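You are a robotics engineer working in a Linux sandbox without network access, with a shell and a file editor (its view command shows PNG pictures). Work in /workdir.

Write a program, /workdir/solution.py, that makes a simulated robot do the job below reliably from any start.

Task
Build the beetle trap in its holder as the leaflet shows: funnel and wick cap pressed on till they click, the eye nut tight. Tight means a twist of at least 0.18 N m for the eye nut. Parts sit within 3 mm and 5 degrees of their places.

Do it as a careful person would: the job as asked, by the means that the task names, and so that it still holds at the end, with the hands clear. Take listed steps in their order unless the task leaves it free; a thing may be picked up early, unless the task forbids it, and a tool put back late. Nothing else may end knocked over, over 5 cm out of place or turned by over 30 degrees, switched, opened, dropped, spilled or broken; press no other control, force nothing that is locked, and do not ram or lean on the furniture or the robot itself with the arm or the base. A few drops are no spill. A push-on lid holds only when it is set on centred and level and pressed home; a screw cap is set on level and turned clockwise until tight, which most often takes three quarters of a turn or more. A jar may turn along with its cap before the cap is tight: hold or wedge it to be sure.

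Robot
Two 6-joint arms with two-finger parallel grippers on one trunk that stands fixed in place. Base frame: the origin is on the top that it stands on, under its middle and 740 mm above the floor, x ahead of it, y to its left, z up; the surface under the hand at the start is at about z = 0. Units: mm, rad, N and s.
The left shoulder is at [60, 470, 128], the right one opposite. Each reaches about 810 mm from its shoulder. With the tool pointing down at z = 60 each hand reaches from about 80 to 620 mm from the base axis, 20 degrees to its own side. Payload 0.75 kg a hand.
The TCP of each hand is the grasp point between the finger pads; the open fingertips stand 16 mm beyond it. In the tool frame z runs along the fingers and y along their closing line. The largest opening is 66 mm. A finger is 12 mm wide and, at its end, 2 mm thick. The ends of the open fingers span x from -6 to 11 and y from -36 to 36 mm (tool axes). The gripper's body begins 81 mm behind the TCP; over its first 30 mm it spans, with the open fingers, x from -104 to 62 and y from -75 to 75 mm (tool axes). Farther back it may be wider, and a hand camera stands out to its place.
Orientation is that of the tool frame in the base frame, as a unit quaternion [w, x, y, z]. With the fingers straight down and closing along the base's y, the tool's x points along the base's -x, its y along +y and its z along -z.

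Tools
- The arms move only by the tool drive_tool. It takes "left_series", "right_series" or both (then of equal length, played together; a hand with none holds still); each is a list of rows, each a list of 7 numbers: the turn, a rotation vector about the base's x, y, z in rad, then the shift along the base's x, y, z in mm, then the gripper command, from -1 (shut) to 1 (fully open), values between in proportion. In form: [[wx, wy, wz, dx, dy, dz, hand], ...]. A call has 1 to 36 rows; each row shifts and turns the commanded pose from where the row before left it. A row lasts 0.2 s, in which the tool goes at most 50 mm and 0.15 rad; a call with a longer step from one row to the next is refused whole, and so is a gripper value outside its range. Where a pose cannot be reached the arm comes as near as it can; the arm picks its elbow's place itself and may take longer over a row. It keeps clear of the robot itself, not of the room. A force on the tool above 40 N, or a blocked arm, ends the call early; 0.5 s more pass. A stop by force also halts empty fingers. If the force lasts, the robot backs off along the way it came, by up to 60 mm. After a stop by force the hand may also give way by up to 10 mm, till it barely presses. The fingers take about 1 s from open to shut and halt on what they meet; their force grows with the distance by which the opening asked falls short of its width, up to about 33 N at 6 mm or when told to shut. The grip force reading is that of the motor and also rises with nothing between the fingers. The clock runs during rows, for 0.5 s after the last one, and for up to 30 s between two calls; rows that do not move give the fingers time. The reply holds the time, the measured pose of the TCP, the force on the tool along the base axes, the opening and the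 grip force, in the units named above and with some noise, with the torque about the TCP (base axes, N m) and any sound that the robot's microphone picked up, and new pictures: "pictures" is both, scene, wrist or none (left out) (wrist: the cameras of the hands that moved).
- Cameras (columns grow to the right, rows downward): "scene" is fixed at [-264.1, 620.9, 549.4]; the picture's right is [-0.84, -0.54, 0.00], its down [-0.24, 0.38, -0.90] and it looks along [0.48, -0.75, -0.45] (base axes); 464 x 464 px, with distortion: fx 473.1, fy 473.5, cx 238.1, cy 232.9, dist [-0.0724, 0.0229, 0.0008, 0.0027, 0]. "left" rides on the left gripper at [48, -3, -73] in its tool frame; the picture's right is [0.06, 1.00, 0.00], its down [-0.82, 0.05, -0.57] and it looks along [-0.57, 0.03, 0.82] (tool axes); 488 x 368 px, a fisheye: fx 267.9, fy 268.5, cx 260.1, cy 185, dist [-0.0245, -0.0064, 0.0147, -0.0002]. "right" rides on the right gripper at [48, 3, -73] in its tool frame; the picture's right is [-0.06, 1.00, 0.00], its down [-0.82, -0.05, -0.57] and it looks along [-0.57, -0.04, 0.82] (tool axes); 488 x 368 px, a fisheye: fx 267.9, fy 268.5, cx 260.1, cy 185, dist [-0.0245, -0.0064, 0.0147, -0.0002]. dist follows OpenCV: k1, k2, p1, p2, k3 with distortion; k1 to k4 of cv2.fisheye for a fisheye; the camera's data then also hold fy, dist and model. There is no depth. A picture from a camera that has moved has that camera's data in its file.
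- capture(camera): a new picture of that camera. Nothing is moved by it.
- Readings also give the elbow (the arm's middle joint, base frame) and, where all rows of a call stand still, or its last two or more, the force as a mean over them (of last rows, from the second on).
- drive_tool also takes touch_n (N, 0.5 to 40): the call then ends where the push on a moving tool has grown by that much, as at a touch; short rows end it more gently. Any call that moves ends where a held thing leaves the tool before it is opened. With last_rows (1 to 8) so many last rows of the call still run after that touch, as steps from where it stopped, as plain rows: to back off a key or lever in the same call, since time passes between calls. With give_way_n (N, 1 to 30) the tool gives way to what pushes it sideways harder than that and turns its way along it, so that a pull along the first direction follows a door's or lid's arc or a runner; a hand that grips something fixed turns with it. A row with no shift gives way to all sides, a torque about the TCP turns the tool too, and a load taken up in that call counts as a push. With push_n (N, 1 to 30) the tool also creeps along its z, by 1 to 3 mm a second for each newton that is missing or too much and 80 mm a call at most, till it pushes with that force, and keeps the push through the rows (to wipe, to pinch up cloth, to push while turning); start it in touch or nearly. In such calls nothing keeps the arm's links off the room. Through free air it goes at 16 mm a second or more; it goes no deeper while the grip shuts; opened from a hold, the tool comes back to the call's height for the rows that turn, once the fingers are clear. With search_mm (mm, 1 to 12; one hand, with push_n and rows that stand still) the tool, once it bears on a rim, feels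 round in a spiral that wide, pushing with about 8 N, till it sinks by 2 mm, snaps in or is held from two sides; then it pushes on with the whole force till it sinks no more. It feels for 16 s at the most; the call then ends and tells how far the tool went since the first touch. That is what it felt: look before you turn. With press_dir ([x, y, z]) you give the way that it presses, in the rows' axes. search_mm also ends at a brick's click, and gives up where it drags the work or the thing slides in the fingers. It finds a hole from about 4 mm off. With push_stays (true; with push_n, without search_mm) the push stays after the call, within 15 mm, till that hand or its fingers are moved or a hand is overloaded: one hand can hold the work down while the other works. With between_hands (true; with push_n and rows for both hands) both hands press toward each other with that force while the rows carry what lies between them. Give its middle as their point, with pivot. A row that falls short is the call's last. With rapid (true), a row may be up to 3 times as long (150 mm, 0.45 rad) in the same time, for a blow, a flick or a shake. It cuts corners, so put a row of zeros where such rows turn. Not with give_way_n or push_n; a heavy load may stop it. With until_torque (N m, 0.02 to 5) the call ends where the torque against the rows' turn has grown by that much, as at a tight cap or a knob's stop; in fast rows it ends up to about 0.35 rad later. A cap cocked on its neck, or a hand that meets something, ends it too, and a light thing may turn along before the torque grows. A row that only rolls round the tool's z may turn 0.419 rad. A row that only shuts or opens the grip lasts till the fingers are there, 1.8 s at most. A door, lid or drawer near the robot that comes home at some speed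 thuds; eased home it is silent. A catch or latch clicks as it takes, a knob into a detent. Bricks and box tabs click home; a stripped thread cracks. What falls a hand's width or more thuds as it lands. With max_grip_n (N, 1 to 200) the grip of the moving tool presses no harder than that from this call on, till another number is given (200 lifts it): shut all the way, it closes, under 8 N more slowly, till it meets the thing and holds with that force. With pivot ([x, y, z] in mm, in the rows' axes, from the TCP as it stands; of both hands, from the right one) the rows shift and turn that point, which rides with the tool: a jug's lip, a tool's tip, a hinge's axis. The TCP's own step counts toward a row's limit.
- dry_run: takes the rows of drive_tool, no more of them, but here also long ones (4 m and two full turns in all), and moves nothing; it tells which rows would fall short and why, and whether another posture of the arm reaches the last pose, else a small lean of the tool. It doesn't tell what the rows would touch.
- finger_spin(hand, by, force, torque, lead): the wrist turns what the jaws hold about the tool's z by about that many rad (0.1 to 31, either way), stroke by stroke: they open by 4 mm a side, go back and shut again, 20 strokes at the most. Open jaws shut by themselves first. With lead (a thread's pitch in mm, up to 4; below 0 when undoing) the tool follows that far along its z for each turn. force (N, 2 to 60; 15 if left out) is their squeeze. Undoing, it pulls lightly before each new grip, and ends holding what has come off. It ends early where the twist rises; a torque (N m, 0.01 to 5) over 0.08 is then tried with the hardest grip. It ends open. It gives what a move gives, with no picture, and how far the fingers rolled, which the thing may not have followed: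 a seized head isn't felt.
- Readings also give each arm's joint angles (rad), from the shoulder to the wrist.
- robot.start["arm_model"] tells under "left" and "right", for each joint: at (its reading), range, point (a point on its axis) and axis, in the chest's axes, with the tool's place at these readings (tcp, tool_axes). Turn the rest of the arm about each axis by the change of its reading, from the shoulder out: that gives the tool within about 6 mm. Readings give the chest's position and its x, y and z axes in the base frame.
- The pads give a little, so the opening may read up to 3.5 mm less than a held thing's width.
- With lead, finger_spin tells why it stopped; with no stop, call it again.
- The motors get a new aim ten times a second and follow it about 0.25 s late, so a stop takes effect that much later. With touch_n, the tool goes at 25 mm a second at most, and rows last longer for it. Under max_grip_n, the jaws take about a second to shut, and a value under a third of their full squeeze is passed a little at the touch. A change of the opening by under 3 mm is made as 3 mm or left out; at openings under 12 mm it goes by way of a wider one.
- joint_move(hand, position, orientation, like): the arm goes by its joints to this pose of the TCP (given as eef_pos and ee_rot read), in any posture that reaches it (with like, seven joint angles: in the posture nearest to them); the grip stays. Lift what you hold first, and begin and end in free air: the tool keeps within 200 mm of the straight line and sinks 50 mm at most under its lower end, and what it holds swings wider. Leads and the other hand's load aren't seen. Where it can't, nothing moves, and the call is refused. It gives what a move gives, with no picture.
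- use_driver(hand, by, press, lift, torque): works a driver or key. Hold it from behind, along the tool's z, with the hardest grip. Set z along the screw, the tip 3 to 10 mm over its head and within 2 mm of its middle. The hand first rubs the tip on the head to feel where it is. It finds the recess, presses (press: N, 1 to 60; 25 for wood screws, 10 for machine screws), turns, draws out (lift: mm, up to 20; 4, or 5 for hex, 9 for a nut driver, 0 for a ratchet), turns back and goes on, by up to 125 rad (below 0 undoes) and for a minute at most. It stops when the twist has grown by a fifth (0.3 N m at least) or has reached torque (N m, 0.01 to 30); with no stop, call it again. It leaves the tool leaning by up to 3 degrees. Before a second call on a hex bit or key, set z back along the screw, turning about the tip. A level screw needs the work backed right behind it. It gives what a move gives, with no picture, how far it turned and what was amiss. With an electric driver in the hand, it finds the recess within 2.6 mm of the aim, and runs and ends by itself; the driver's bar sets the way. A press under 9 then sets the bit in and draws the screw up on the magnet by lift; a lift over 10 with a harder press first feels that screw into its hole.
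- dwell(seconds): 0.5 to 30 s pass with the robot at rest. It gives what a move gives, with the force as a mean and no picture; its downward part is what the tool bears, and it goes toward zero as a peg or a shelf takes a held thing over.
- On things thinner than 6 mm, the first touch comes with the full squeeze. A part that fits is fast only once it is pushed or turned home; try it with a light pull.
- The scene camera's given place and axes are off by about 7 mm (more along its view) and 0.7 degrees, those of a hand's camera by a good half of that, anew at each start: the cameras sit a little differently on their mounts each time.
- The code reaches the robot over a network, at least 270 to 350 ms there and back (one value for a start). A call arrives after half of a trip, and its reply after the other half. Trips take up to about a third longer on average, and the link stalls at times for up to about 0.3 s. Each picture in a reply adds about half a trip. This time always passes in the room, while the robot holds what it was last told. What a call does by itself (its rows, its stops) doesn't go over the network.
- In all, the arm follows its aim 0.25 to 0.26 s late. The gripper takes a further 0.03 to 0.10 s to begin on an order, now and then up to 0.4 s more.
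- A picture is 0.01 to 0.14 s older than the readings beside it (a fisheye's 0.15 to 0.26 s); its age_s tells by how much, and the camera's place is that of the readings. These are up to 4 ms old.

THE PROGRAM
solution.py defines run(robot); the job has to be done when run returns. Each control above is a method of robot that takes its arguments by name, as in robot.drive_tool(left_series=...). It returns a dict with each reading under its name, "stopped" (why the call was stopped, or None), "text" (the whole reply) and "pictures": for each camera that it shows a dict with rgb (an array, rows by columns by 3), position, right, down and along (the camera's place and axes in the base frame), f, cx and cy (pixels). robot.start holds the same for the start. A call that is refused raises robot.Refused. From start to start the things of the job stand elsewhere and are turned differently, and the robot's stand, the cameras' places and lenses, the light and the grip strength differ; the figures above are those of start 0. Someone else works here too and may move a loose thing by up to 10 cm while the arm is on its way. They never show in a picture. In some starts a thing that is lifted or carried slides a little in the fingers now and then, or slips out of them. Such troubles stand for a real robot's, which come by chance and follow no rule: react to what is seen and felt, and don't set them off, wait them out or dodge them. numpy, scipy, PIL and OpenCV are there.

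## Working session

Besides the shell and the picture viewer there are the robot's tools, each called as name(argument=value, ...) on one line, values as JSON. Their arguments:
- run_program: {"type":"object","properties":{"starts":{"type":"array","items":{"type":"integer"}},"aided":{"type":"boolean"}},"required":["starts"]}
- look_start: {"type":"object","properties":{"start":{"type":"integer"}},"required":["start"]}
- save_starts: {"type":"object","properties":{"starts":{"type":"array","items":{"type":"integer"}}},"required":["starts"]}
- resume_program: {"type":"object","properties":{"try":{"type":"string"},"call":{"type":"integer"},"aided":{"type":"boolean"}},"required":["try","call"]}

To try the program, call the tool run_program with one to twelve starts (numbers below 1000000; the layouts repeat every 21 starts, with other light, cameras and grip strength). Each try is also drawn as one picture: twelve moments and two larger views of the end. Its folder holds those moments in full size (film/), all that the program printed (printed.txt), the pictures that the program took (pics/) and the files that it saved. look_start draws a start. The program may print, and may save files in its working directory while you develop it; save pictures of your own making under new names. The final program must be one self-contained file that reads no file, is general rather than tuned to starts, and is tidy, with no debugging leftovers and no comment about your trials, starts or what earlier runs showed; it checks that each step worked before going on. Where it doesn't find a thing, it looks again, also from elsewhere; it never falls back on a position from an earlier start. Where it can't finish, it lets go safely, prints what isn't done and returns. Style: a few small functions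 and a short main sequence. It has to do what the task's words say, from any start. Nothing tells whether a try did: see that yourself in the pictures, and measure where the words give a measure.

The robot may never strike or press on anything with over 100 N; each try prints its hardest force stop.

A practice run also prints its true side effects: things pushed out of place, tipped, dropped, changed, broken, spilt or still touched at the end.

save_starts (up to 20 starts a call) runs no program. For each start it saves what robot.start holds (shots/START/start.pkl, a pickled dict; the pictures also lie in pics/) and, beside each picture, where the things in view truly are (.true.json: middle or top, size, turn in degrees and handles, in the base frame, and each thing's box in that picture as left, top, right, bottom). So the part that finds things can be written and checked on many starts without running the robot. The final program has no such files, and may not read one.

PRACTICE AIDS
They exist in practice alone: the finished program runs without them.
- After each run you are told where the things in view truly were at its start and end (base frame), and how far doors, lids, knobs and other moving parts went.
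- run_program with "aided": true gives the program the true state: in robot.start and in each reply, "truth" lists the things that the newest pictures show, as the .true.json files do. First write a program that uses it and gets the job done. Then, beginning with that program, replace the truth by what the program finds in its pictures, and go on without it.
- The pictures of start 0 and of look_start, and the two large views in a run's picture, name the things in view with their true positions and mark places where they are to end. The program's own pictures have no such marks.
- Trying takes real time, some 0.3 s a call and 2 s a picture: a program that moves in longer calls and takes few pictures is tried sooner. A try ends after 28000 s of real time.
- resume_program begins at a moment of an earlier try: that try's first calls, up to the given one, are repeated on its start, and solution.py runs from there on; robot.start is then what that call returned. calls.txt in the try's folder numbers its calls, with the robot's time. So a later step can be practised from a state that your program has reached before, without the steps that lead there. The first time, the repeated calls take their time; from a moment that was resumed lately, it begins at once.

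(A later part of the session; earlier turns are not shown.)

View /workdir/m.png

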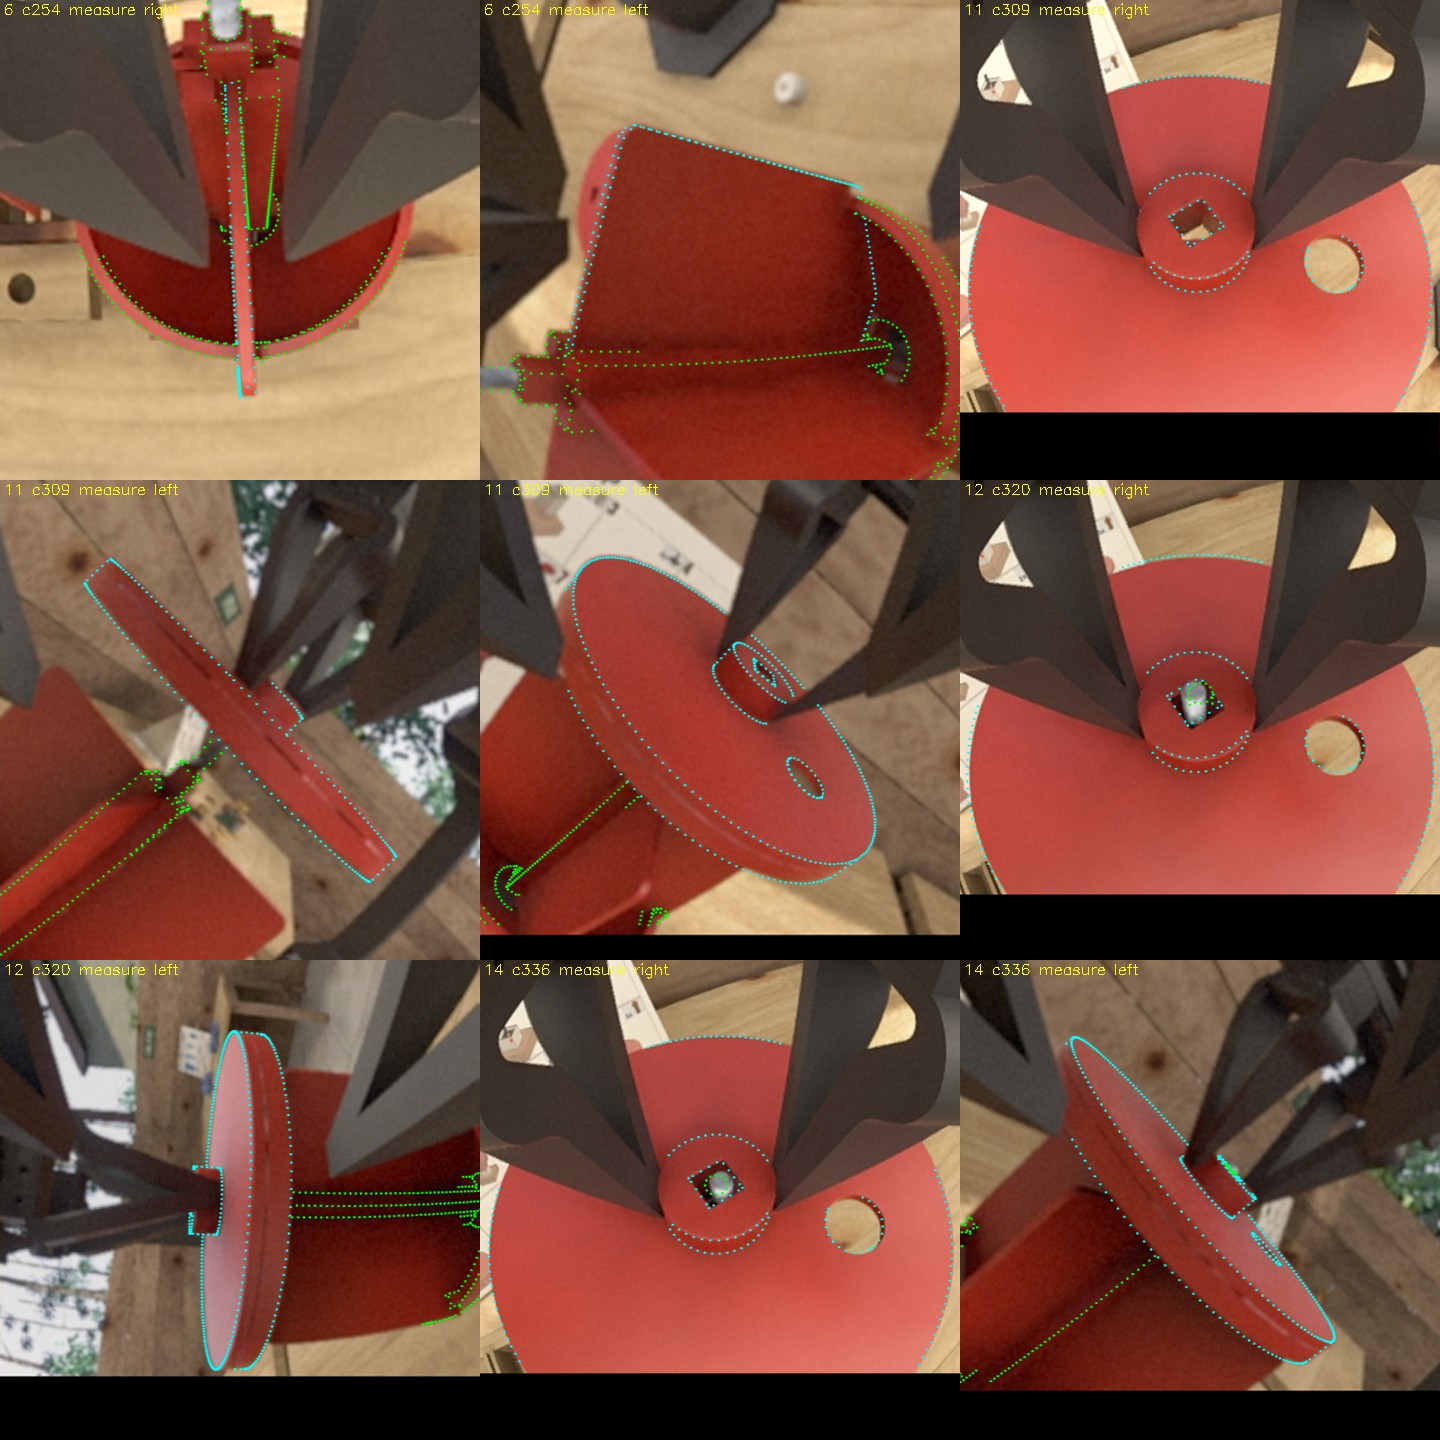

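View /workdir/runs/022_start2/film.png

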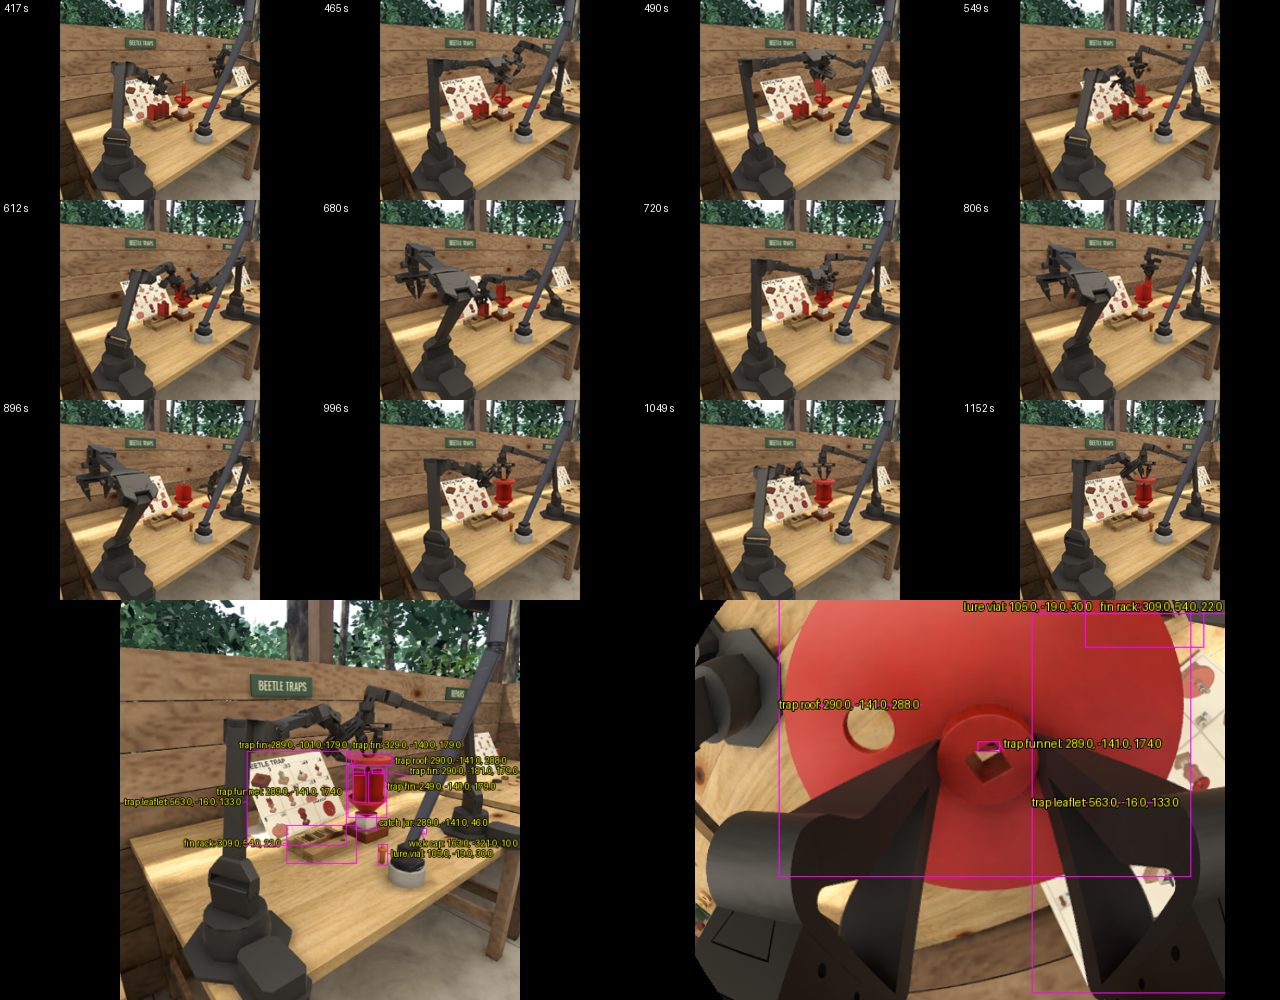

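```bash
cd /workdir && wc -l src/*.py dev/h.py && cat src/00_head.py src/10_geometry.py src/20_shapes.py src/25_parts.py
```

```text
   12 src/00_head.py
   97 src/10_geometry.py
  123 src/20_shapes.py
   45 src/25_parts.py
   39 src/30_kinematics.py
  196 src/40_arm.py
  107 src/45_calibration.py
  133 src/50_fitting.py
   90 src/55_search.py
  158 src/60_planning.py
   68 src/65_kit.py
   63 src/70_finding.py
  208 src/75_handling.py
  129 src/80_joining.py
   10 src/90_main.py
   65 dev/h.py
 1543 total
import collections
import contextlib
import functools
import itertools
import re

import cv2
import numpy as np
from scipy.spatial import cKDTree
from scipy.spatial.transform import Rotation


# ---------------------------------------------------------------- geometry
# Poses are 4 x 4 matrices, lengths mm, angles rad unless a name says degrees.

X_AXIS, Y_AXIS, Z_AXIS = np.eye(3)
DEG = np.pi / 180
RANDOM = np.random.default_rng(1)


def unit(v):
    v = np.asarray(v, float)
    return v / (np.linalg.norm(v, axis=-1, keepdims=True) + 1e-12)


def ramp(value, none, full):
    return np.clip((value - none) / (full - none), 0, 1)


def shift(x=0., y=0., z=0.):
    T = np.eye(4)
    T[:3, 3] = x, y, z
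    return T


def turn(rotvec):
    T = np.eye(4)
    T[:3, :3] = cv2.Rodrigues(np.array(rotvec, float))[0]
    return T


def about(axis, degrees):
    return turn(axis * degrees * DEG)


def frame(x, z, origin):
    """The pose whose z axis is z and whose x axis is as near to x as can be."""
    z = unit(z)
    y = unit(np.cross(z, x))
    T = shift(*origin)
    T[:3, :3] = np.array([np.cross(y, z), y, z]).T
    return T


def inv(T):
    out = np.eye(4)
    out[:3, :3] = T[:3, :3].T
    out[:3, 3] = -T[:3, :3].T @ T[:3, 3]
    return out


def carry(T, points):
    return np.asarray(points, float) @ T[:3, :3].T + T[:3, 3]


def nudge(T, step):
    """T shifted by step[:3] and turned about its own origin by step[3:], both in base axes."""
    out = turn(step[3:]) @ T
    out[:3, 3] = T[:3, 3] + step[:3]
    return out


def gap(A, B):
    """The step that nudges A to B."""
    return np.r_[B[:3, 3] - A[:3, 3], Rotation.from_matrix(B[:3, :3] @ A[:3, :3].T).as_rotvec()]


def apart(A, B):
    """Distance (mm) and angle (degrees) between two poses."""
    step = gap(A, B)
    return np.linalg.norm(step[:3]), np.linalg.norm(step[3:]) / DEG


def tilt_of(T):
    return np.arccos(np.clip(T[2, 2], -1, 1)) / DEG


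class Lens:
    """A hand camera's fisheye."""

    def __init__(self, picture):
        self.f = np.array([picture["f"], picture["fy"]])
        self.c = np.array([picture["cx"], picture["cy"]])
        self.poly = np.r_[np.array(picture["dist"])[::-1], 1.]
        self.size = picture["rgb"].shape[:2]
        self.blind = cv2.morphologyEx(np.uint8(picture["rgb"].max(2) < 3), cv2.MORPH_OPEN, np.ones((3, 3), np.uint8))

    def pixels(self, points):
        r = np.hypot(points[..., 0], points[..., 1]) + 1e-9
        a = np.minimum(np.arctan2(r, points[..., 2]), 1.5)
        return points[..., :2] * (a * np.polyval(self.poly, a * a) / r)[..., None] * self.f + self.c

    def rays(self, pixels):
        m = (np.asarray(pixels, float) - self.c) / self.f
        a = d = np.linalg.norm(m, axis=-1) + 1e-9
        for _ in range(5):
            a = d / np.polyval(self.poly, a * a)
        return np.concatenate([m * (np.sin(a) / d)[..., None], np.cos(a)[..., None]], -1)



# ---------------------------------------------------------------- shapes

def lathe(profile, sides=32, at=np.eye(4)):
    """Rings of a solid of revolution about z; profile holds (radius, z), counterclockwise.

    With four sides it is square, and the radius is half its width.
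    """
    a = (np.arange(sides) + .5) * 2 * np.pi / sides
    grow = 1 / np.cos(np.pi / sides) if sides == 4 else 1 + (np.pi / sides) ** 2 / 3
    circle = np.c_[np.cos(a), np.sin(a)] * grow
    return carry(at, [np.c_[circle * r, np.full(sides, z)] for r, z in profile])


def rod(radius, z0, z1, sides=24, at=np.eye(4)):
    return lathe([(0, z0), (radius, z0), (radius, z1), (0, z1)], sides, at)


def loft(rings, at=np.eye(4)):
    """Closes a stack of counterclockwise, star-shaped rings at both ends."""
    rings = np.array(rings, float)
    return carry(at, [0 * rings[0] + rings[0].mean(0), *rings, 0 * rings[0] + rings[-1].mean(0)])


def slab(outline, z0, z1, at=np.eye(4)):
    return loft([[(x, y, z) for x, y in outline] for z in (z0, z1)], at)


def taper(*levels, at=np.eye(4)):
    """A solid through rectangles (x0, x1, y0, y1, z), from the lowest z up."""
    return loft([[(x0, y0, z), (x1, y0, z), (x1, y1, z), (x0, y1, z)] for x0, x1, y0, y1, z in levels], at)


def box(x0, x1, y0, y1, z0, z1, at=np.eye(4)):
    return taper((x0, x1, y0, y1, z0), (x0, x1, y0, y1, z1), at=at)


QUARTERS = [about(Z_AXIS, 90 * k) for k in range(4)]


def spread(points, count):
    """So many of the points, as far from each other as may be."""
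    chosen, distance = [], np.full(len(points), np.inf)
    for _ in range(count):
        chosen.append(points[distance.argmax()])
        distance = np.minimum(distance, ((points - chosen[-1]) ** 2).sum(1))
    return np.array(chosen)


class Shape:
    """Triangles, edge samples and surface samples of a union of solids."""

    def __init__(self, solids, step=3., holes=()):
        triangles, edges = [], []
        for a in solids:
            b = np.roll(a, -1, 1)
            quads = np.stack([a[:-1], b[:-1], b[1:], a[1:]], 2)
            triangles += [quads[:, :, k].reshape(-1, 3, 3) for k in ([0, 1, 2], [0, 2, 3])]
            n = unit(np.cross(b[1:] - a[:-1], a[1:] - b[:-1]))
            edges += [np.stack([a[1:-1], b[1:-1], n[:-1], n[1:]], 2).reshape(-1, 4, 3),
                      np.stack([b[:-1], b[1:], n, np.roll(n, -1, 1)], 2).reshape(-1, 4, 3)]
        t = np.concatenate(triangles)
        normal = np.cross(t[:, 1] - t[:, 0], t[:, 2] - t[:, 0])
        area = np.linalg.norm(normal, axis=1) / 2
        self.triangles, self.facing = t[area > 1e-6], unit(normal[area > 1e-6])
        self.middle = (t.min((0, 1)) + t.max((0, 1))) / 2
        self.radius = np.linalg.norm(t - self.middle, axis=2).max()
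        self._sample_edges(np.concatenate(edges), step)
        self._sample_surface(area[area > 1e-6], 1.7 * step)
        self._sample_halo(holes)

    def _sample_edges(self, e, step):
        length = np.linalg.norm(e[:, 1] - e[:, 0], axis=1)
        bend = (e[:, 2] * e[:, 3]).sum(1)
        keep = (length > 1e-3) & (bend < .9999)
        e, length, bend = e[keep], length[keep], bend[keep]
        count = np.maximum(1, np.round(length / step)).astype(int)
        k = np.repeat(np.arange(len(e)), count)
        along = np.concatenate([(np.arange(c) + .5) / c for c in count])[:, None]
        self.points = e[k, 0] + (e[k, 1] - e[k, 0]) * along
        self.tangents = unit(e[k, 1] - e[k, 0])
        self.sides = e[k, 2:]
        self.crease = bend[k] < .8
        self.share = np.minimum(1, (length / count)[k] / step)

    def _sample_surface(self, area, cell):
        rng = np.random.default_rng(0)
        k = rng.choice(len(area), int(3 * area.sum() / cell ** 2) + 100, p=area / area.sum())
        self.skin = np.einsum("nk,nkd->nd", rng.dirichlet([1, 1, 1], len(k)), self.triangles[k])
        self.skin_facing = self.facing[k]
        cloud = np.r_[self.points[self.crease], self.skin]
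        self.cloud = cloud[np.unique(np.round(cloud / cell), axis=0, return_index=True)[1]]

    def _sample_halo(self, holes):
        """Evenly spread points just within the shape, and some way outside it."""
        margin = np.clip(.15 * self.radius, 4.5, 16)
        self.core = spread(self.skin - self.skin_facing, 50)
        around = self.skin + margin * self.skin_facing
        around = around[cKDTree(self.skin).query(around)[0] > .9 * margin]
        self.halo = np.array([*spread(around, 70 - len(holes)), *holes])

    def hides(self, eye, points):
        """Which of the points this shape hides from the eye (all in the shape's axes)."""
        hidden = np.zeros(len(points), bool)
        rays, middle = points - eye, self.middle - eye
        near = np.nonzero(np.linalg.norm(np.cross(unit(rays), middle), axis=1) < self.radius)[0]
        t = self.triangles - eye
        depth = (t[:, 0] * self.facing).sum(1)
        t, facing, depth = t[depth < 0], self.facing[depth < 0], depth[depth < 0]
        rays = rays[near].astype(np.float32)
        inside = np.ones((len(rays), len(t)), bool)
        for k in range(3):
            inside &= rays @ np.cross(t[:, k], t[:, k - 1]).astype(np.float32).T > 0
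        i, j = np.nonzero(inside)
        hidden[near[i[(rays[i] * facing[j]).sum(1) - depth[j] < -.1]]] = True
        return hidden

    def outline(self, eye):
        """Indices of the edge samples that show from the eye."""
        front = np.einsum("nkd,nd->nk", self.sides, eye - self.points) > 0
        k = np.nonzero((front[:, 0] != front[:, 1]) | (self.crease & front[:, 0]))[0]
        return k[~self.hides(eye, self.points[k] + .1 * self.sides[k].sum(1))]


# ---------------------------------------------------------------- the parts, and the hand

HOLDER = Shape([lathe([(0, 0), (60, 0), (60, 36), (27.7, 36), (27.7, 8), (0, 8)], 4)]
               + [rod(3.5, 36, 36.3, 12, Q @ shift(46, 46)) for Q in QUARTERS])
JAR = Shape([lathe([(0, 0), (27, 0), (27, 75), (24, 75), (24, 3), (0, 3)], 4)], 2.5)
STRAINER = Shape([rod(22.5, 7.5, 10.3, 4), rod(4.7, 10.3, 58, 16)]
                 + [rod(2.3, 0, 7.5, 4, Q @ shift(17.7, 17.7)) for Q in QUARTERS], 2.)
FUNNEL = Shape([lathe([(19, 0), (23, 0), (23, 8.5), (28.6, 8.5), (28.6, 14.5), (19, 14.5), (19, 0)], 4),
                lathe([(20, 14.5), (67.8, 60), (67.8, 72), (62.6, 72), (62.6, 60), (17, 15.5), (20, 14.5)], 40),
                rod(4.8, 24, 180, 4), rod(3, 180, 198, 12)]
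               + [box(1.9, 10.3, 1.9, 10.3, 24, 168, Q) for Q in QUARTERS]
               + [box(62, 69, y, y + 3, 72, 78, Q) for Q in QUARTERS for y in (-5, 2)])
FIN = Shape([slab([(-33, 0), (-7, 0), (23.5, 23), (23.5, 29.5), (33, 29.5), (33, 121.5), (30.5, 124), (-33, 124)],
                  -1.5, 1.5, about(X_AXIS, 90))], 2.5)
SLOTS = (-67.5, -22.5, 22.5, 67.5)
FIN_TOPS = Shape([box(-33, 33, y - 1.5, y + 1.5, 44, 132) for y in SLOTS], 4.)
ROOF = Shape([lathe([(0, 0), (78.7, 0), (78.7, 12), (16, 12), (16, 24), (0, 24)], 48),
              rod(5.2, 24, 24.05, 4), rod(9.5, 12, 12.05, 24, shift(30, -30))], 2.5,
             holes=rod(4, 11, 12, 16, shift(30, -30))[2])
NUT = Shape([lathe([(0, 8), (2.8, 8), (2.8, 0), (10, 0), (10, 18.5), (0, 18.5)], 24),
             lathe([(14.3 + 3 * np.cos(a), 3 * np.sin(a)) for a in np.arange(13) * np.pi / 6], 24,
                   shift(z=33.5) @ about(X_AXIS, 90))], 1.5)
VIAL = Shape([lathe([(0, 0), (8, 0), (8, 41), (13, 41), (13, 49.5), (5.2, 49.5), (5.2, 60), (0, 60)], 24)], 1.5)
CAP = Shape([lathe([(0, 0), (11, 0), (11, 14.6), (2.7, 14.6), (2.7, 19), (0, 19)], 24)], 1.5)
RACK = Shape([box(-94, -46, -95, 95, 0, 30), box(-46, -35, -95, 95, 0, 44), box(-35, 27, -95, 95, 0, 8),
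              box(27, 46, -95, 95, 0, 37), rod(9, 30, 30.05, 16, shift(-72, -51))]
             + [box(-35, 35, y + side - 2, y + side + 2, 8, 44) for y in SLOTS for side in (-4, 4)], 4.)
LEAFLET = Shape([taper((-96, -92, -210, 210, 0), (92, 96, -210, 210, 265))], 8.)
LEAFLET.core = np.array([(-96 + .72 * z, y, z) for y in range(-200, 201, 25) for z in (8, 20, 60)])
LEAFLET.halo = np.array([(x, y, 1) for x in (-105, -125) for y in range(-200, 201, 40)]
                        + [(-96 + .72 * z, y, z) for y in (-220, -240, 220, 240) for z in (1, 10, 20, 30)])
MAST_FOOT = Shape([rod(48, 0, 50), rod(34, 50, 120)], 6.)
MAST = Shape([rod(24, 0, 600, 12, shift(z=100) @ about(Y_AXIS, -13))], 8.)
ARM_FOOT = Shape([rod(110, 0, 20, 16), rod(68, 20, 170, 16)], 8.)

FINGER_LEVELS = [(-21, 25, 6, 23, -85), (-27, 32, 5.5, 23, -66), (-24, 30, 4.5, 22.5, -48),
                 (-19, 22, 3, 20, -35), (-1.5, 9, 0, 1.5, 15.5)]
FINGERS = [Shape([taper(*FINGER_LEVELS)]),
           Shape([taper(*[(x0, x1, -y1, -y0, z) for x0, x1, y0, y1, z in FINGER_LEVELS])])]
PALM = Shape([box(-25, 28, -75, 75, -101, -81), box(20, 66, -12, 12, -94, -74), box(-120, -20, -23, 23, -140, -96),
              box(-40, 20, -23, 23, -140, -88), box(-42, 42, -42, 42, -240, -140)], 7.)
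FORE_LINK = Shape([box(-30, 270, -35, 35, -30, 30)], 12.)
UPPER_LINK = Shape([box(-25, 25, -35, 35, 120, 330), box(25, 90, -35, 35, 270, 330)], 12.)
```

```bash
cd /workdir && cat src/30_kinematics.py src/40_arm.py src/45_calibration.py
```

```text
# ---------------------------------------------------------------- the arms' geometry

UPPER_ARM, FOREARM, HAND = np.array([59.5, 0., 300.]), 300., 200.
LOWEST = np.array([-2.95, -1.7, .3, -2.95, .2, -2.95])
HIGHEST = np.array([2.95, 1.18, 3.05, 2.95, 2.13, 2.95])
FLANGE = about(Y_AXIS, 90)


def links(shoulder, q):
    """Poses of the upper arm, the forearm, the wrist and the tool."""
    upper = shift(*shoulder) @ turn([0, 0, q[0]]) @ turn([0, q[1], 0])
    fore = upper @ shift(*UPPER_ARM) @ turn([0, q[2] - np.pi / 2, 0])
    wrist = fore @ shift(FOREARM) @ turn([q[3], 0, 0]) @ turn([0, q[4], 0])
    return upper, fore, wrist, wrist @ turn([q[5], 0, 0]) @ shift(HAND) @ FLANGE


def joints_for(shoulder, tool):
    """Elbow-up joint angles for a tool pose; the arm is stretched towards it if it is too far."""
    w = tool[:3, 3] - HAND * tool[:3, 2] - shoulder
    a, d = np.linalg.norm(UPPER_ARM), np.linalg.norm(w)
    heading, rise = np.arctan2(w[1], w[0]), np.arctan2(w[2], np.hypot(w[0], w[1]))
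    up = rise + np.arccos(np.clip((a * a + d * d - FOREARM ** 2) / (2 * a * d), -1, 1))
    out = rise - np.arccos(np.clip((FOREARM ** 2 + d * d - a * a) / (2 * FOREARM * d), -1, 1))
    lean = np.arctan2(UPPER_ARM[2], UPPER_ARM[0]) - up
    M = turn([0, out, 0]) @ turn([0, 0, -heading]) @ tool @ FLANGE.T
    return np.array([heading, lean, np.pi / 2 - lean - out, np.arctan2(M[1, 0], -M[2, 0]),
                     np.arccos(np.clip(M[0, 0], -1, 1)), np.arctan2(M[0, 1], M[0, 2])])


def read_pose(reply, side):
    T = shift(*reply[side + "_eef_pos"])
    T[:3, :3] = Rotation.from_quat(np.roll(reply[side + "_ee_rot"], -1)).as_matrix()
    return T


def camera_pose(picture):
    return frame(picture["right"], picture["along"], picture["position"])


# ---------------------------------------------------------------- an arm and its camera

# Likely errors of the readings: joints, camera shift and turn, base shift and tilt, link lengths.
ERROR_SIZES = np.r_[np.array([.7, .5, .5, 2, 2, 2]) * DEG, [4.] * 3, [.25 * DEG] * 3,
                    [2.] * 3, [.3 * DEG] * 2, [1.] * 3]
FRICTION = np.array([0, .007, .007, 0, .003, 0])
FRICTION_PER_MM, SAG_PER_MM = 2e-5, 4.2e-5
STIFFNESS = np.array([130, 275, 400, 38, 80, 10]) * 1e3
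OPEN = 66.


class Trouble(Exception):
    """A step did not go as it should."""


class Arm:
    """Its poses are true ones, as far as `errors` accounts for the faults of the readings."""

    def __init__(self, robot, side, things):
        self.robot, self.side, self.things, self.other = robot, side, things, None
        self.shoulder = np.array([60., 470. if side == "left" else -470., 128.])
        self.errors, self.heading, self.wood = np.zeros(len(ERROR_SIZES)), np.zeros(6), np.zeros(2)
        self.fingers, self.load, self.hold, self.clicked = 1., None, None, False
        self.note(robot.start)
        self.goal = self.joints
        picture = robot.start["pictures"][side]
        self.lens = Lens(picture)
        self.mount = inv(self.read) @ camera_pose(picture)

    def note(self, reply):
        self.reply, self.read = reply, read_pose(reply, self.side)
        self.width = reply[self.side + "_grip_width"]
        self.clicked |= bool(re.search("heard:.*(snap|click)", reply["text"]))
        if self.load:
            self.load.pose = self.pose @ self.hold

    def carry(self, part, hold=None):
        """From now on the part (or nothing) moves with the tool; hold is its pose in the tool's axes."""
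        self.load, self.hold = part, hold
        if part:
            part.pose = self.pose @ hold

    def tool_at(self, q, errors=None):
        e = self.errors if errors is None else errors
        upper, fore, _, tool = links(np.zeros(3), q + e[:6])
        tool[:3, 3] += upper[:3, 0] * e[17] + upper[:3, 2] * e[18] + fore[:3, 0] * e[19]
        return nudge(shift(*self.shoulder), np.r_[e[12:17], 0]) @ tool

    def camera_in_tool(self, errors=None):
        return nudge(self.mount, (self.errors if errors is None else errors)[6:12])

    def joints_at(self, pose):
        """The joint readings at which the tool truly has this pose."""
        q = joints_for(self.shoulder, pose) - self.errors[:6]
        plain = links(self.shoulder, q + self.errors[:6])[3]
        return joints_for(self.shoulder, plain @ inv(self.tool_at(q)) @ pose) - self.errors[:6]

    @property
    def joints(self):
        return joints_for(self.shoulder, self.read)

    @property
    def pose(self):
        return self.tool_at(self.joints)

    def body(self):
        upper, fore = links(self.shoulder, self.joints + self.errors[:6])[:2]
        return [Thing("upper arm", UPPER_LINK, pose=upper), Thing("forearm", FORE_LINK, pose=fore),
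                Thing("palm", PALM, pose=self.pose), *fingers_at(self.pose, self.width)]

    def command_for(self, q):
        """The pose to ask for, so that the soft joints come to q against weight and friction."""
        reach = np.hypot(*links(np.zeros(3), q)[2][:2, 3])
        lead = self.heading * FRICTION
        lead[1] += reach * (self.heading[1] * FRICTION_PER_MM - SAG_PER_MM)
        return links(self.shoulder, q + lead)[3]

    def rows_through(self, path):
        rows, command = [], self.command_for(self.goal)
        for q in path:
            self.heading = np.clip(self.heading + (q - self.goal) / .003, -1, 1)
            self.goal, before, command = q, command, self.command_for(q)
            step = gap(before, command)
            parts = int(max(np.linalg.norm(step[:3]) / 48, np.linalg.norm(step[3:]) / .145)) + 1
            rows += [np.roll(step / parts, 3)] * parts
        return rows

    def play(self, path, rest=1, **options):
        """Drive through the joint angles of the path, a row for each; tells if it got to the end."""
        rows = [[*map(float, row), self.fingers] for row in self.rows_through(path) + [np.zeros(6)] * rest]
        for k in range(0, len(rows), 36):
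            self.note(self.robot.drive_tool(**{self.side + "_series": rows[k:k + 36]}, **options))
            if self.reply["stopped"]:
                self.goal = self.joints
                return False
        return True

    def line(self, start, end, stride=20.):
        """Joint angles along a straight line, slower at both ends."""
        step = gap(start, end)
        count = int(1.5 * max(np.linalg.norm(step[:3]), 300 * np.linalg.norm(step[3:])) / stride) + 1
        shares = (1 - np.cos(np.linspace(0, np.pi, count + 1)[1:])) / 2
        return [self.joints_at(nudge(start, step * s)) for s in shares]

    def glide(self, pose, stride=12., **options):
        """Go straight on from where the tool was last sent, even if something has held it back."""
        return self.play(self.line(self.tool_at(self.goal), pose, stride), **options)

    def move(self, pose, stride=12., **options):
        """Go straight on through free air, making up for what the last move fell short."""
        self.goal = self.joints
        return self.glide(pose, stride, **options)

    def push(self, pose, force, point):
        """Aim beyond the pose by as much as the joints give under this force at this point."""
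        q, local = self.joints_at(pose), carry(inv(pose), point)
        levers = [(carry(self.tool_at(q + d), local) - carry(self.tool_at(q), local)) * 1e4 for d in np.eye(6) * 1e-4]
        return self.play(np.linspace(self.goal, q + levers @ force / STIFFNESS, 7)[1:], rest=3)

    def set_fingers(self, width, **options):
        self.fingers = float(np.clip(2 * width / OPEN - 1, -1, 1))
        self.play([], rest=8, **options)

    def look(self):
        return View(self, self.robot.capture(camera=self.side)["pictures"][self.side], self.other.body())


def swing(start, end, stride=30.):
    """Joint angles on the straight way between two postures."""
    count = int(max(effort(start, end) / stride, abs(end - start).max() / .11)) + 1
    return [start + (end - start) * k / count for k in range(1, count + 1)]


def effort(start, end):
    """About how far the hand travels between two postures."""
    return np.linalg.norm((end - start) * [500, 500, 400, 180, 220, 140])


def fingers_at(tool, width):
    return [Thing("finger", shape, pose=tool @ shift(y=way * width / 2)) for shape, way in zip(FINGERS, (1, -1))]


@functools.lru_cache(32)
def finger_mask(arm, width):
    mask = np.zeros(arm.lens.size, np.uint8)
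    for finger in fingers_at(inv(arm.camera_in_tool()), width):
        uv = arm.lens.pixels(carry(finger.pose, finger.shape.points))
        for low, high in itertools.pairwise(level[4] for level in FINGER_LEVELS):
            band = abs(finger.shape.points[:, 2] - (low + high) / 2) < (high - low) / 2 + .1
            cv2.fillConvexPoly(mask, cv2.convexHull(uv[band].astype(np.int32)), 1)
    return cv2.dilate(mask | arm.lens.blind, np.ones((9, 9), np.uint8)) > 0


class Viewpoint:
    """Where a hand's camera is at these joint angles, and what of its picture is free."""

    def __init__(self, arm, joints, width, hands=()):
        self.arm, self.lens, self.joints, self.hands = arm, arm.lens, joints, hands
        self.pose = self.pose_for(arm.errors)
        self.masked = finger_mask(arm, round(width))

    def pose_for(self, errors):
        return self.arm.tool_at(self.joints, errors) @ self.arm.camera_in_tool(errors)

    def pixels(self, points):
        return self.lens.pixels(carry(inv(self.pose), points))

    def shows(self, uv):
        height, width = self.masked.shape
        x, y = np.clip(uv[..., 0], 0, width - 1).astype(int), np.clip(uv[..., 1], 0, height - 1).astype(int)
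        return (x > 3) & (y > 3) & (x < width - 4) & (y < height - 4) & ~self.masked[y, x]


class View(Viewpoint):
    """A picture from a hand's camera."""

    def __init__(self, arm, picture, hands=()):
        super().__init__(arm, joints_for(arm.shoulder, camera_pose(picture) @ inv(arm.mount)), arm.width, hands)
        self.rgb, self.colours = picture["rgb"], {}
        smooth = cv2.GaussianBlur(self.rgb.astype(np.float32), (0, 0), .6)
        self.tones = np.sqrt(smooth + 10)
        self.log = np.log(smooth + 8)
        self.chroma = self.log[..., [0, 2]] - self.log[..., 1:2]

    def likeness(self, colour):
        """How much each pixel looks like the colour, judged against the wood."""
        if not self.colours:
            r, b = np.moveaxis(self.chroma - self.arm.wood, 2, 0).astype(np.float32)
            red = ramp(r + 1.5 * b, .42, .62) * ramp(r, .1, .3)
            lit = ramp(self.log[..., 1] - np.median(self.log[~self.masked][::7, 1]), -1.2, -.8)
            self.colours = dict(red=red, brown=ramp(r + b, .08, .2) * ramp(r, .08, .18) * (1 - red),
                                amber=ramp(-b, .1, .28) * ramp(r + b, .2, .05),
                                pale=ramp(b - r, .13, .27) * ramp(r, .1, 0) * lit)
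        return self.colours[colour]


# ---------------------------------------------------------------- calibration on the table's grain

def table_grid(step):
    x, y = np.meshgrid(np.arange(-70, 620, step), np.arange(-700, 640, step))
    return np.dstack([x, y, 0 * x]).astype(np.float32)


def learn_looks(arm, views):
    """Find the wood's colour in this camera, and mask the fingers: they are dark in every view."""
    bright = np.percentile([v.rgb.max(2) for v in views], 70, axis=0)
    fingers = (bright < .62 * np.median(bright[:100, 100:])).astype(np.uint8)
    fingers = cv2.dilate(fingers, np.ones((9, 9), np.uint8)) > 0
    arm.wood = np.median(np.concatenate([v.chroma[~fingers] for v in views if v.pose[2, 2] < -.9]), 0)
    for view in views:
        view.masked = fingers


def grain_map(view, grid):
    """The wood grain as seen from straight above, and where this view shows it."""
    wood = (abs(view.chroma - view.arm.wood - [.02, -.03]) < [.11, .15]).all(2) & ~view.masked
    wood = cv2.morphologyEx(wood.astype(np.uint8), cv2.MORPH_CLOSE, np.ones((3, 3), np.uint8))
    wood = cv2.erode(wood, np.ones((5, 5), np.uint8), borderValue=0)
    uv = view.pixels(grid).astype(np.float32)
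    near = ((grid - view.pose[:3, 3]) ** 2).sum(2) < 700 * view.pose[2, 3]
    shown = (cv2.remap(wood, uv, None, cv2.INTER_NEAREST) * near).astype(np.float32)
    grey = cv2.remap(view.log[..., :2].mean(2), uv, None, cv2.INTER_LINEAR) * shown
    fine, coarse = (cv2.GaussianBlur(grey, (0, 0), s) / (cv2.GaussianBlur(shown, (0, 0), s) + 1e-6)
                    for s in (.8, 3.5))
    return np.clip(fine - coarse, -.04, .04) * shown, shown


def match_patch(patch, window):
    """Offset of a patch from the middle of a window and that offset's weights, or None."""
    score = cv2.matchTemplate(window, patch, cv2.TM_CCOEFF_NORMED)
    _, best, _, (x, y) = cv2.minMaxLoc(score)
    if best < .45 or min(x, y) < 1 or max(x, y) > len(score) - 2:
        return None
    s = score[y - 1:y + 2, x - 1:x + 2].astype(float)
    twist = (s[0, 2] + s[2, 0] - s[2, 2] - s[0, 0]) / 4
    peak = np.array([[2 * best - s[1, 2] - s[1, 0], twist], [twist, 2 * best - s[2, 1] - s[0, 1]]])
    if np.linalg.eigvalsh(peak)[0] < .005:
        return None
    offset = np.linalg.solve(peak, [s[1, 2] - s[1, 0], s[2, 1] - s[0, 1]]) / 2 + [x, y] - len(score) // 2
    return offset, np.linalg.cholesky(peak * 10 / (1.02 - best)).T


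def grain_ties(views, step, reach, half=18):
    """Spots of the table seen in two views: the views' numbers, both rays, and weights."""
    grid, pad, ties = table_grid(step), half + reach, []
    maps, shown = zip(*(grain_map(view, grid) for view in views))
    full = [cv2.blur(s, (2 * half + 1,) * 2)[pad:-pad:half + 4, pad:-pad:half + 4] > .7 for s in shown]
    for i, j in itertools.combinations(range(len(views)), 2):
        for a, b in np.argwhere(full[i] & full[j]) * (half + 4) + pad:
            match = match_patch(maps[i][a - half:a + half + 1, b - half:b + half + 1],
                                maps[j][a - pad:a + pad + 1, b - pad:b + pad + 1])
            if match:
                rays = [carry(inv(views[i].pose), grid[a, b]),
                        carry(inv(views[j].pose), grid[a, b] + [*match[0] * step, 0])]
                ties.append(((i, j), rays, match[1] / step))
    return [np.array(column) for column in zip(*ties)]


def tie_misfit(views, pairs, rays, weights):
    """How far apart the rays of each tie meet the table, and how that changes with the views' poses."""
    poses = np.array([view.pose for view in views])[pairs]
    d = np.einsum("nkij,nkj->nki", poses[..., :3, :3], rays)
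    d *= (-poses[..., 2, 3] / d[..., 2])[..., None]
    spots = poses[..., :2, 3] + d[..., :2]
    along = np.concatenate([np.broadcast_to(np.eye(2), (len(d), 2, 2, 2)), -d[..., :2, None] / d[..., 2:, None]], 3)
    slopes = weights[:, None] @ np.concatenate([along, np.cross(d[:, :, None], along)], 3)
    J, n = np.zeros((len(d), 2, len(views), 6)), np.arange(len(d))
    J[n, :, pairs[:, 0]], J[n, :, pairs[:, 1]] = slopes[:, 0], -slopes[:, 1]
    return np.einsum("nij,nj->ni", weights, spots[:, 0] - spots[:, 1]), J.reshape(2 * len(d), -1)


def apply_errors(arms, views, errors):
    """Hand out the arms' and the views' errors; returns how the views' poses change with them."""
    n = len(ERROR_SIZES)
    slopes = np.eye(6 * len(views), len(errors), 2 * n).reshape(len(views), 6, -1)
    for k, view in enumerate(views):
        own = slice(n * arms.index(view.arm), n * arms.index(view.arm) + n)
        view.arm.errors = errors[own]
        pose = view.pose_for(errors[own])
        view.pose = nudge(pose, errors[2 * n + 6 * k:][:6])
        slopes[k, :, own] = np.array([gap(pose, view.pose_for(errors[own] + d)) for d in np.eye(n) * 1e-4]).T * 1e4
    return slopes.reshape(6 * len(views), -1)


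def calibrate(arms, views):
    """Find the errors of the readings that make all views of the table's grain agree."""
    for arm in arms:
        learn_looks(arm, [view for view in views if view.arm is arm])
    sizes = np.r_[ERROR_SIZES, ERROR_SIZES, np.tile([.2] * 3 + [.001] * 3, len(views))]
    x = np.zeros(len(sizes))
    for step, reach, widths in ((2.5, 22, [20, 15, 10, 7, 5, 4, 3, 2, 2]), (2, 8, [5, 4, 3, 2, 1.5, 1.5]),
                                (1.25, 4, [2, 1.5, 1, 1, 1])):
        ties = grain_ties(views, step, reach)
        for width in widths:
            B = apply_errors(arms, views, x * sizes) * sizes
            misfit, J = tie_misfit(views, *ties)
            weighted = J.T * np.repeat(.5 / (1 + (misfit ** 2).sum(1) / width ** 2) ** 2, 2)
            x -= np.linalg.solve(B.T @ (weighted @ J) @ B + np.eye(len(x)), B.T @ (weighted @ misfit.ravel()) + x)
        apply_errors(arms, views, x * sizes)
    if np.median(np.linalg.norm(misfit, axis=1)) > 1.5:
        raise Trouble("the views of the table do not agree")
```

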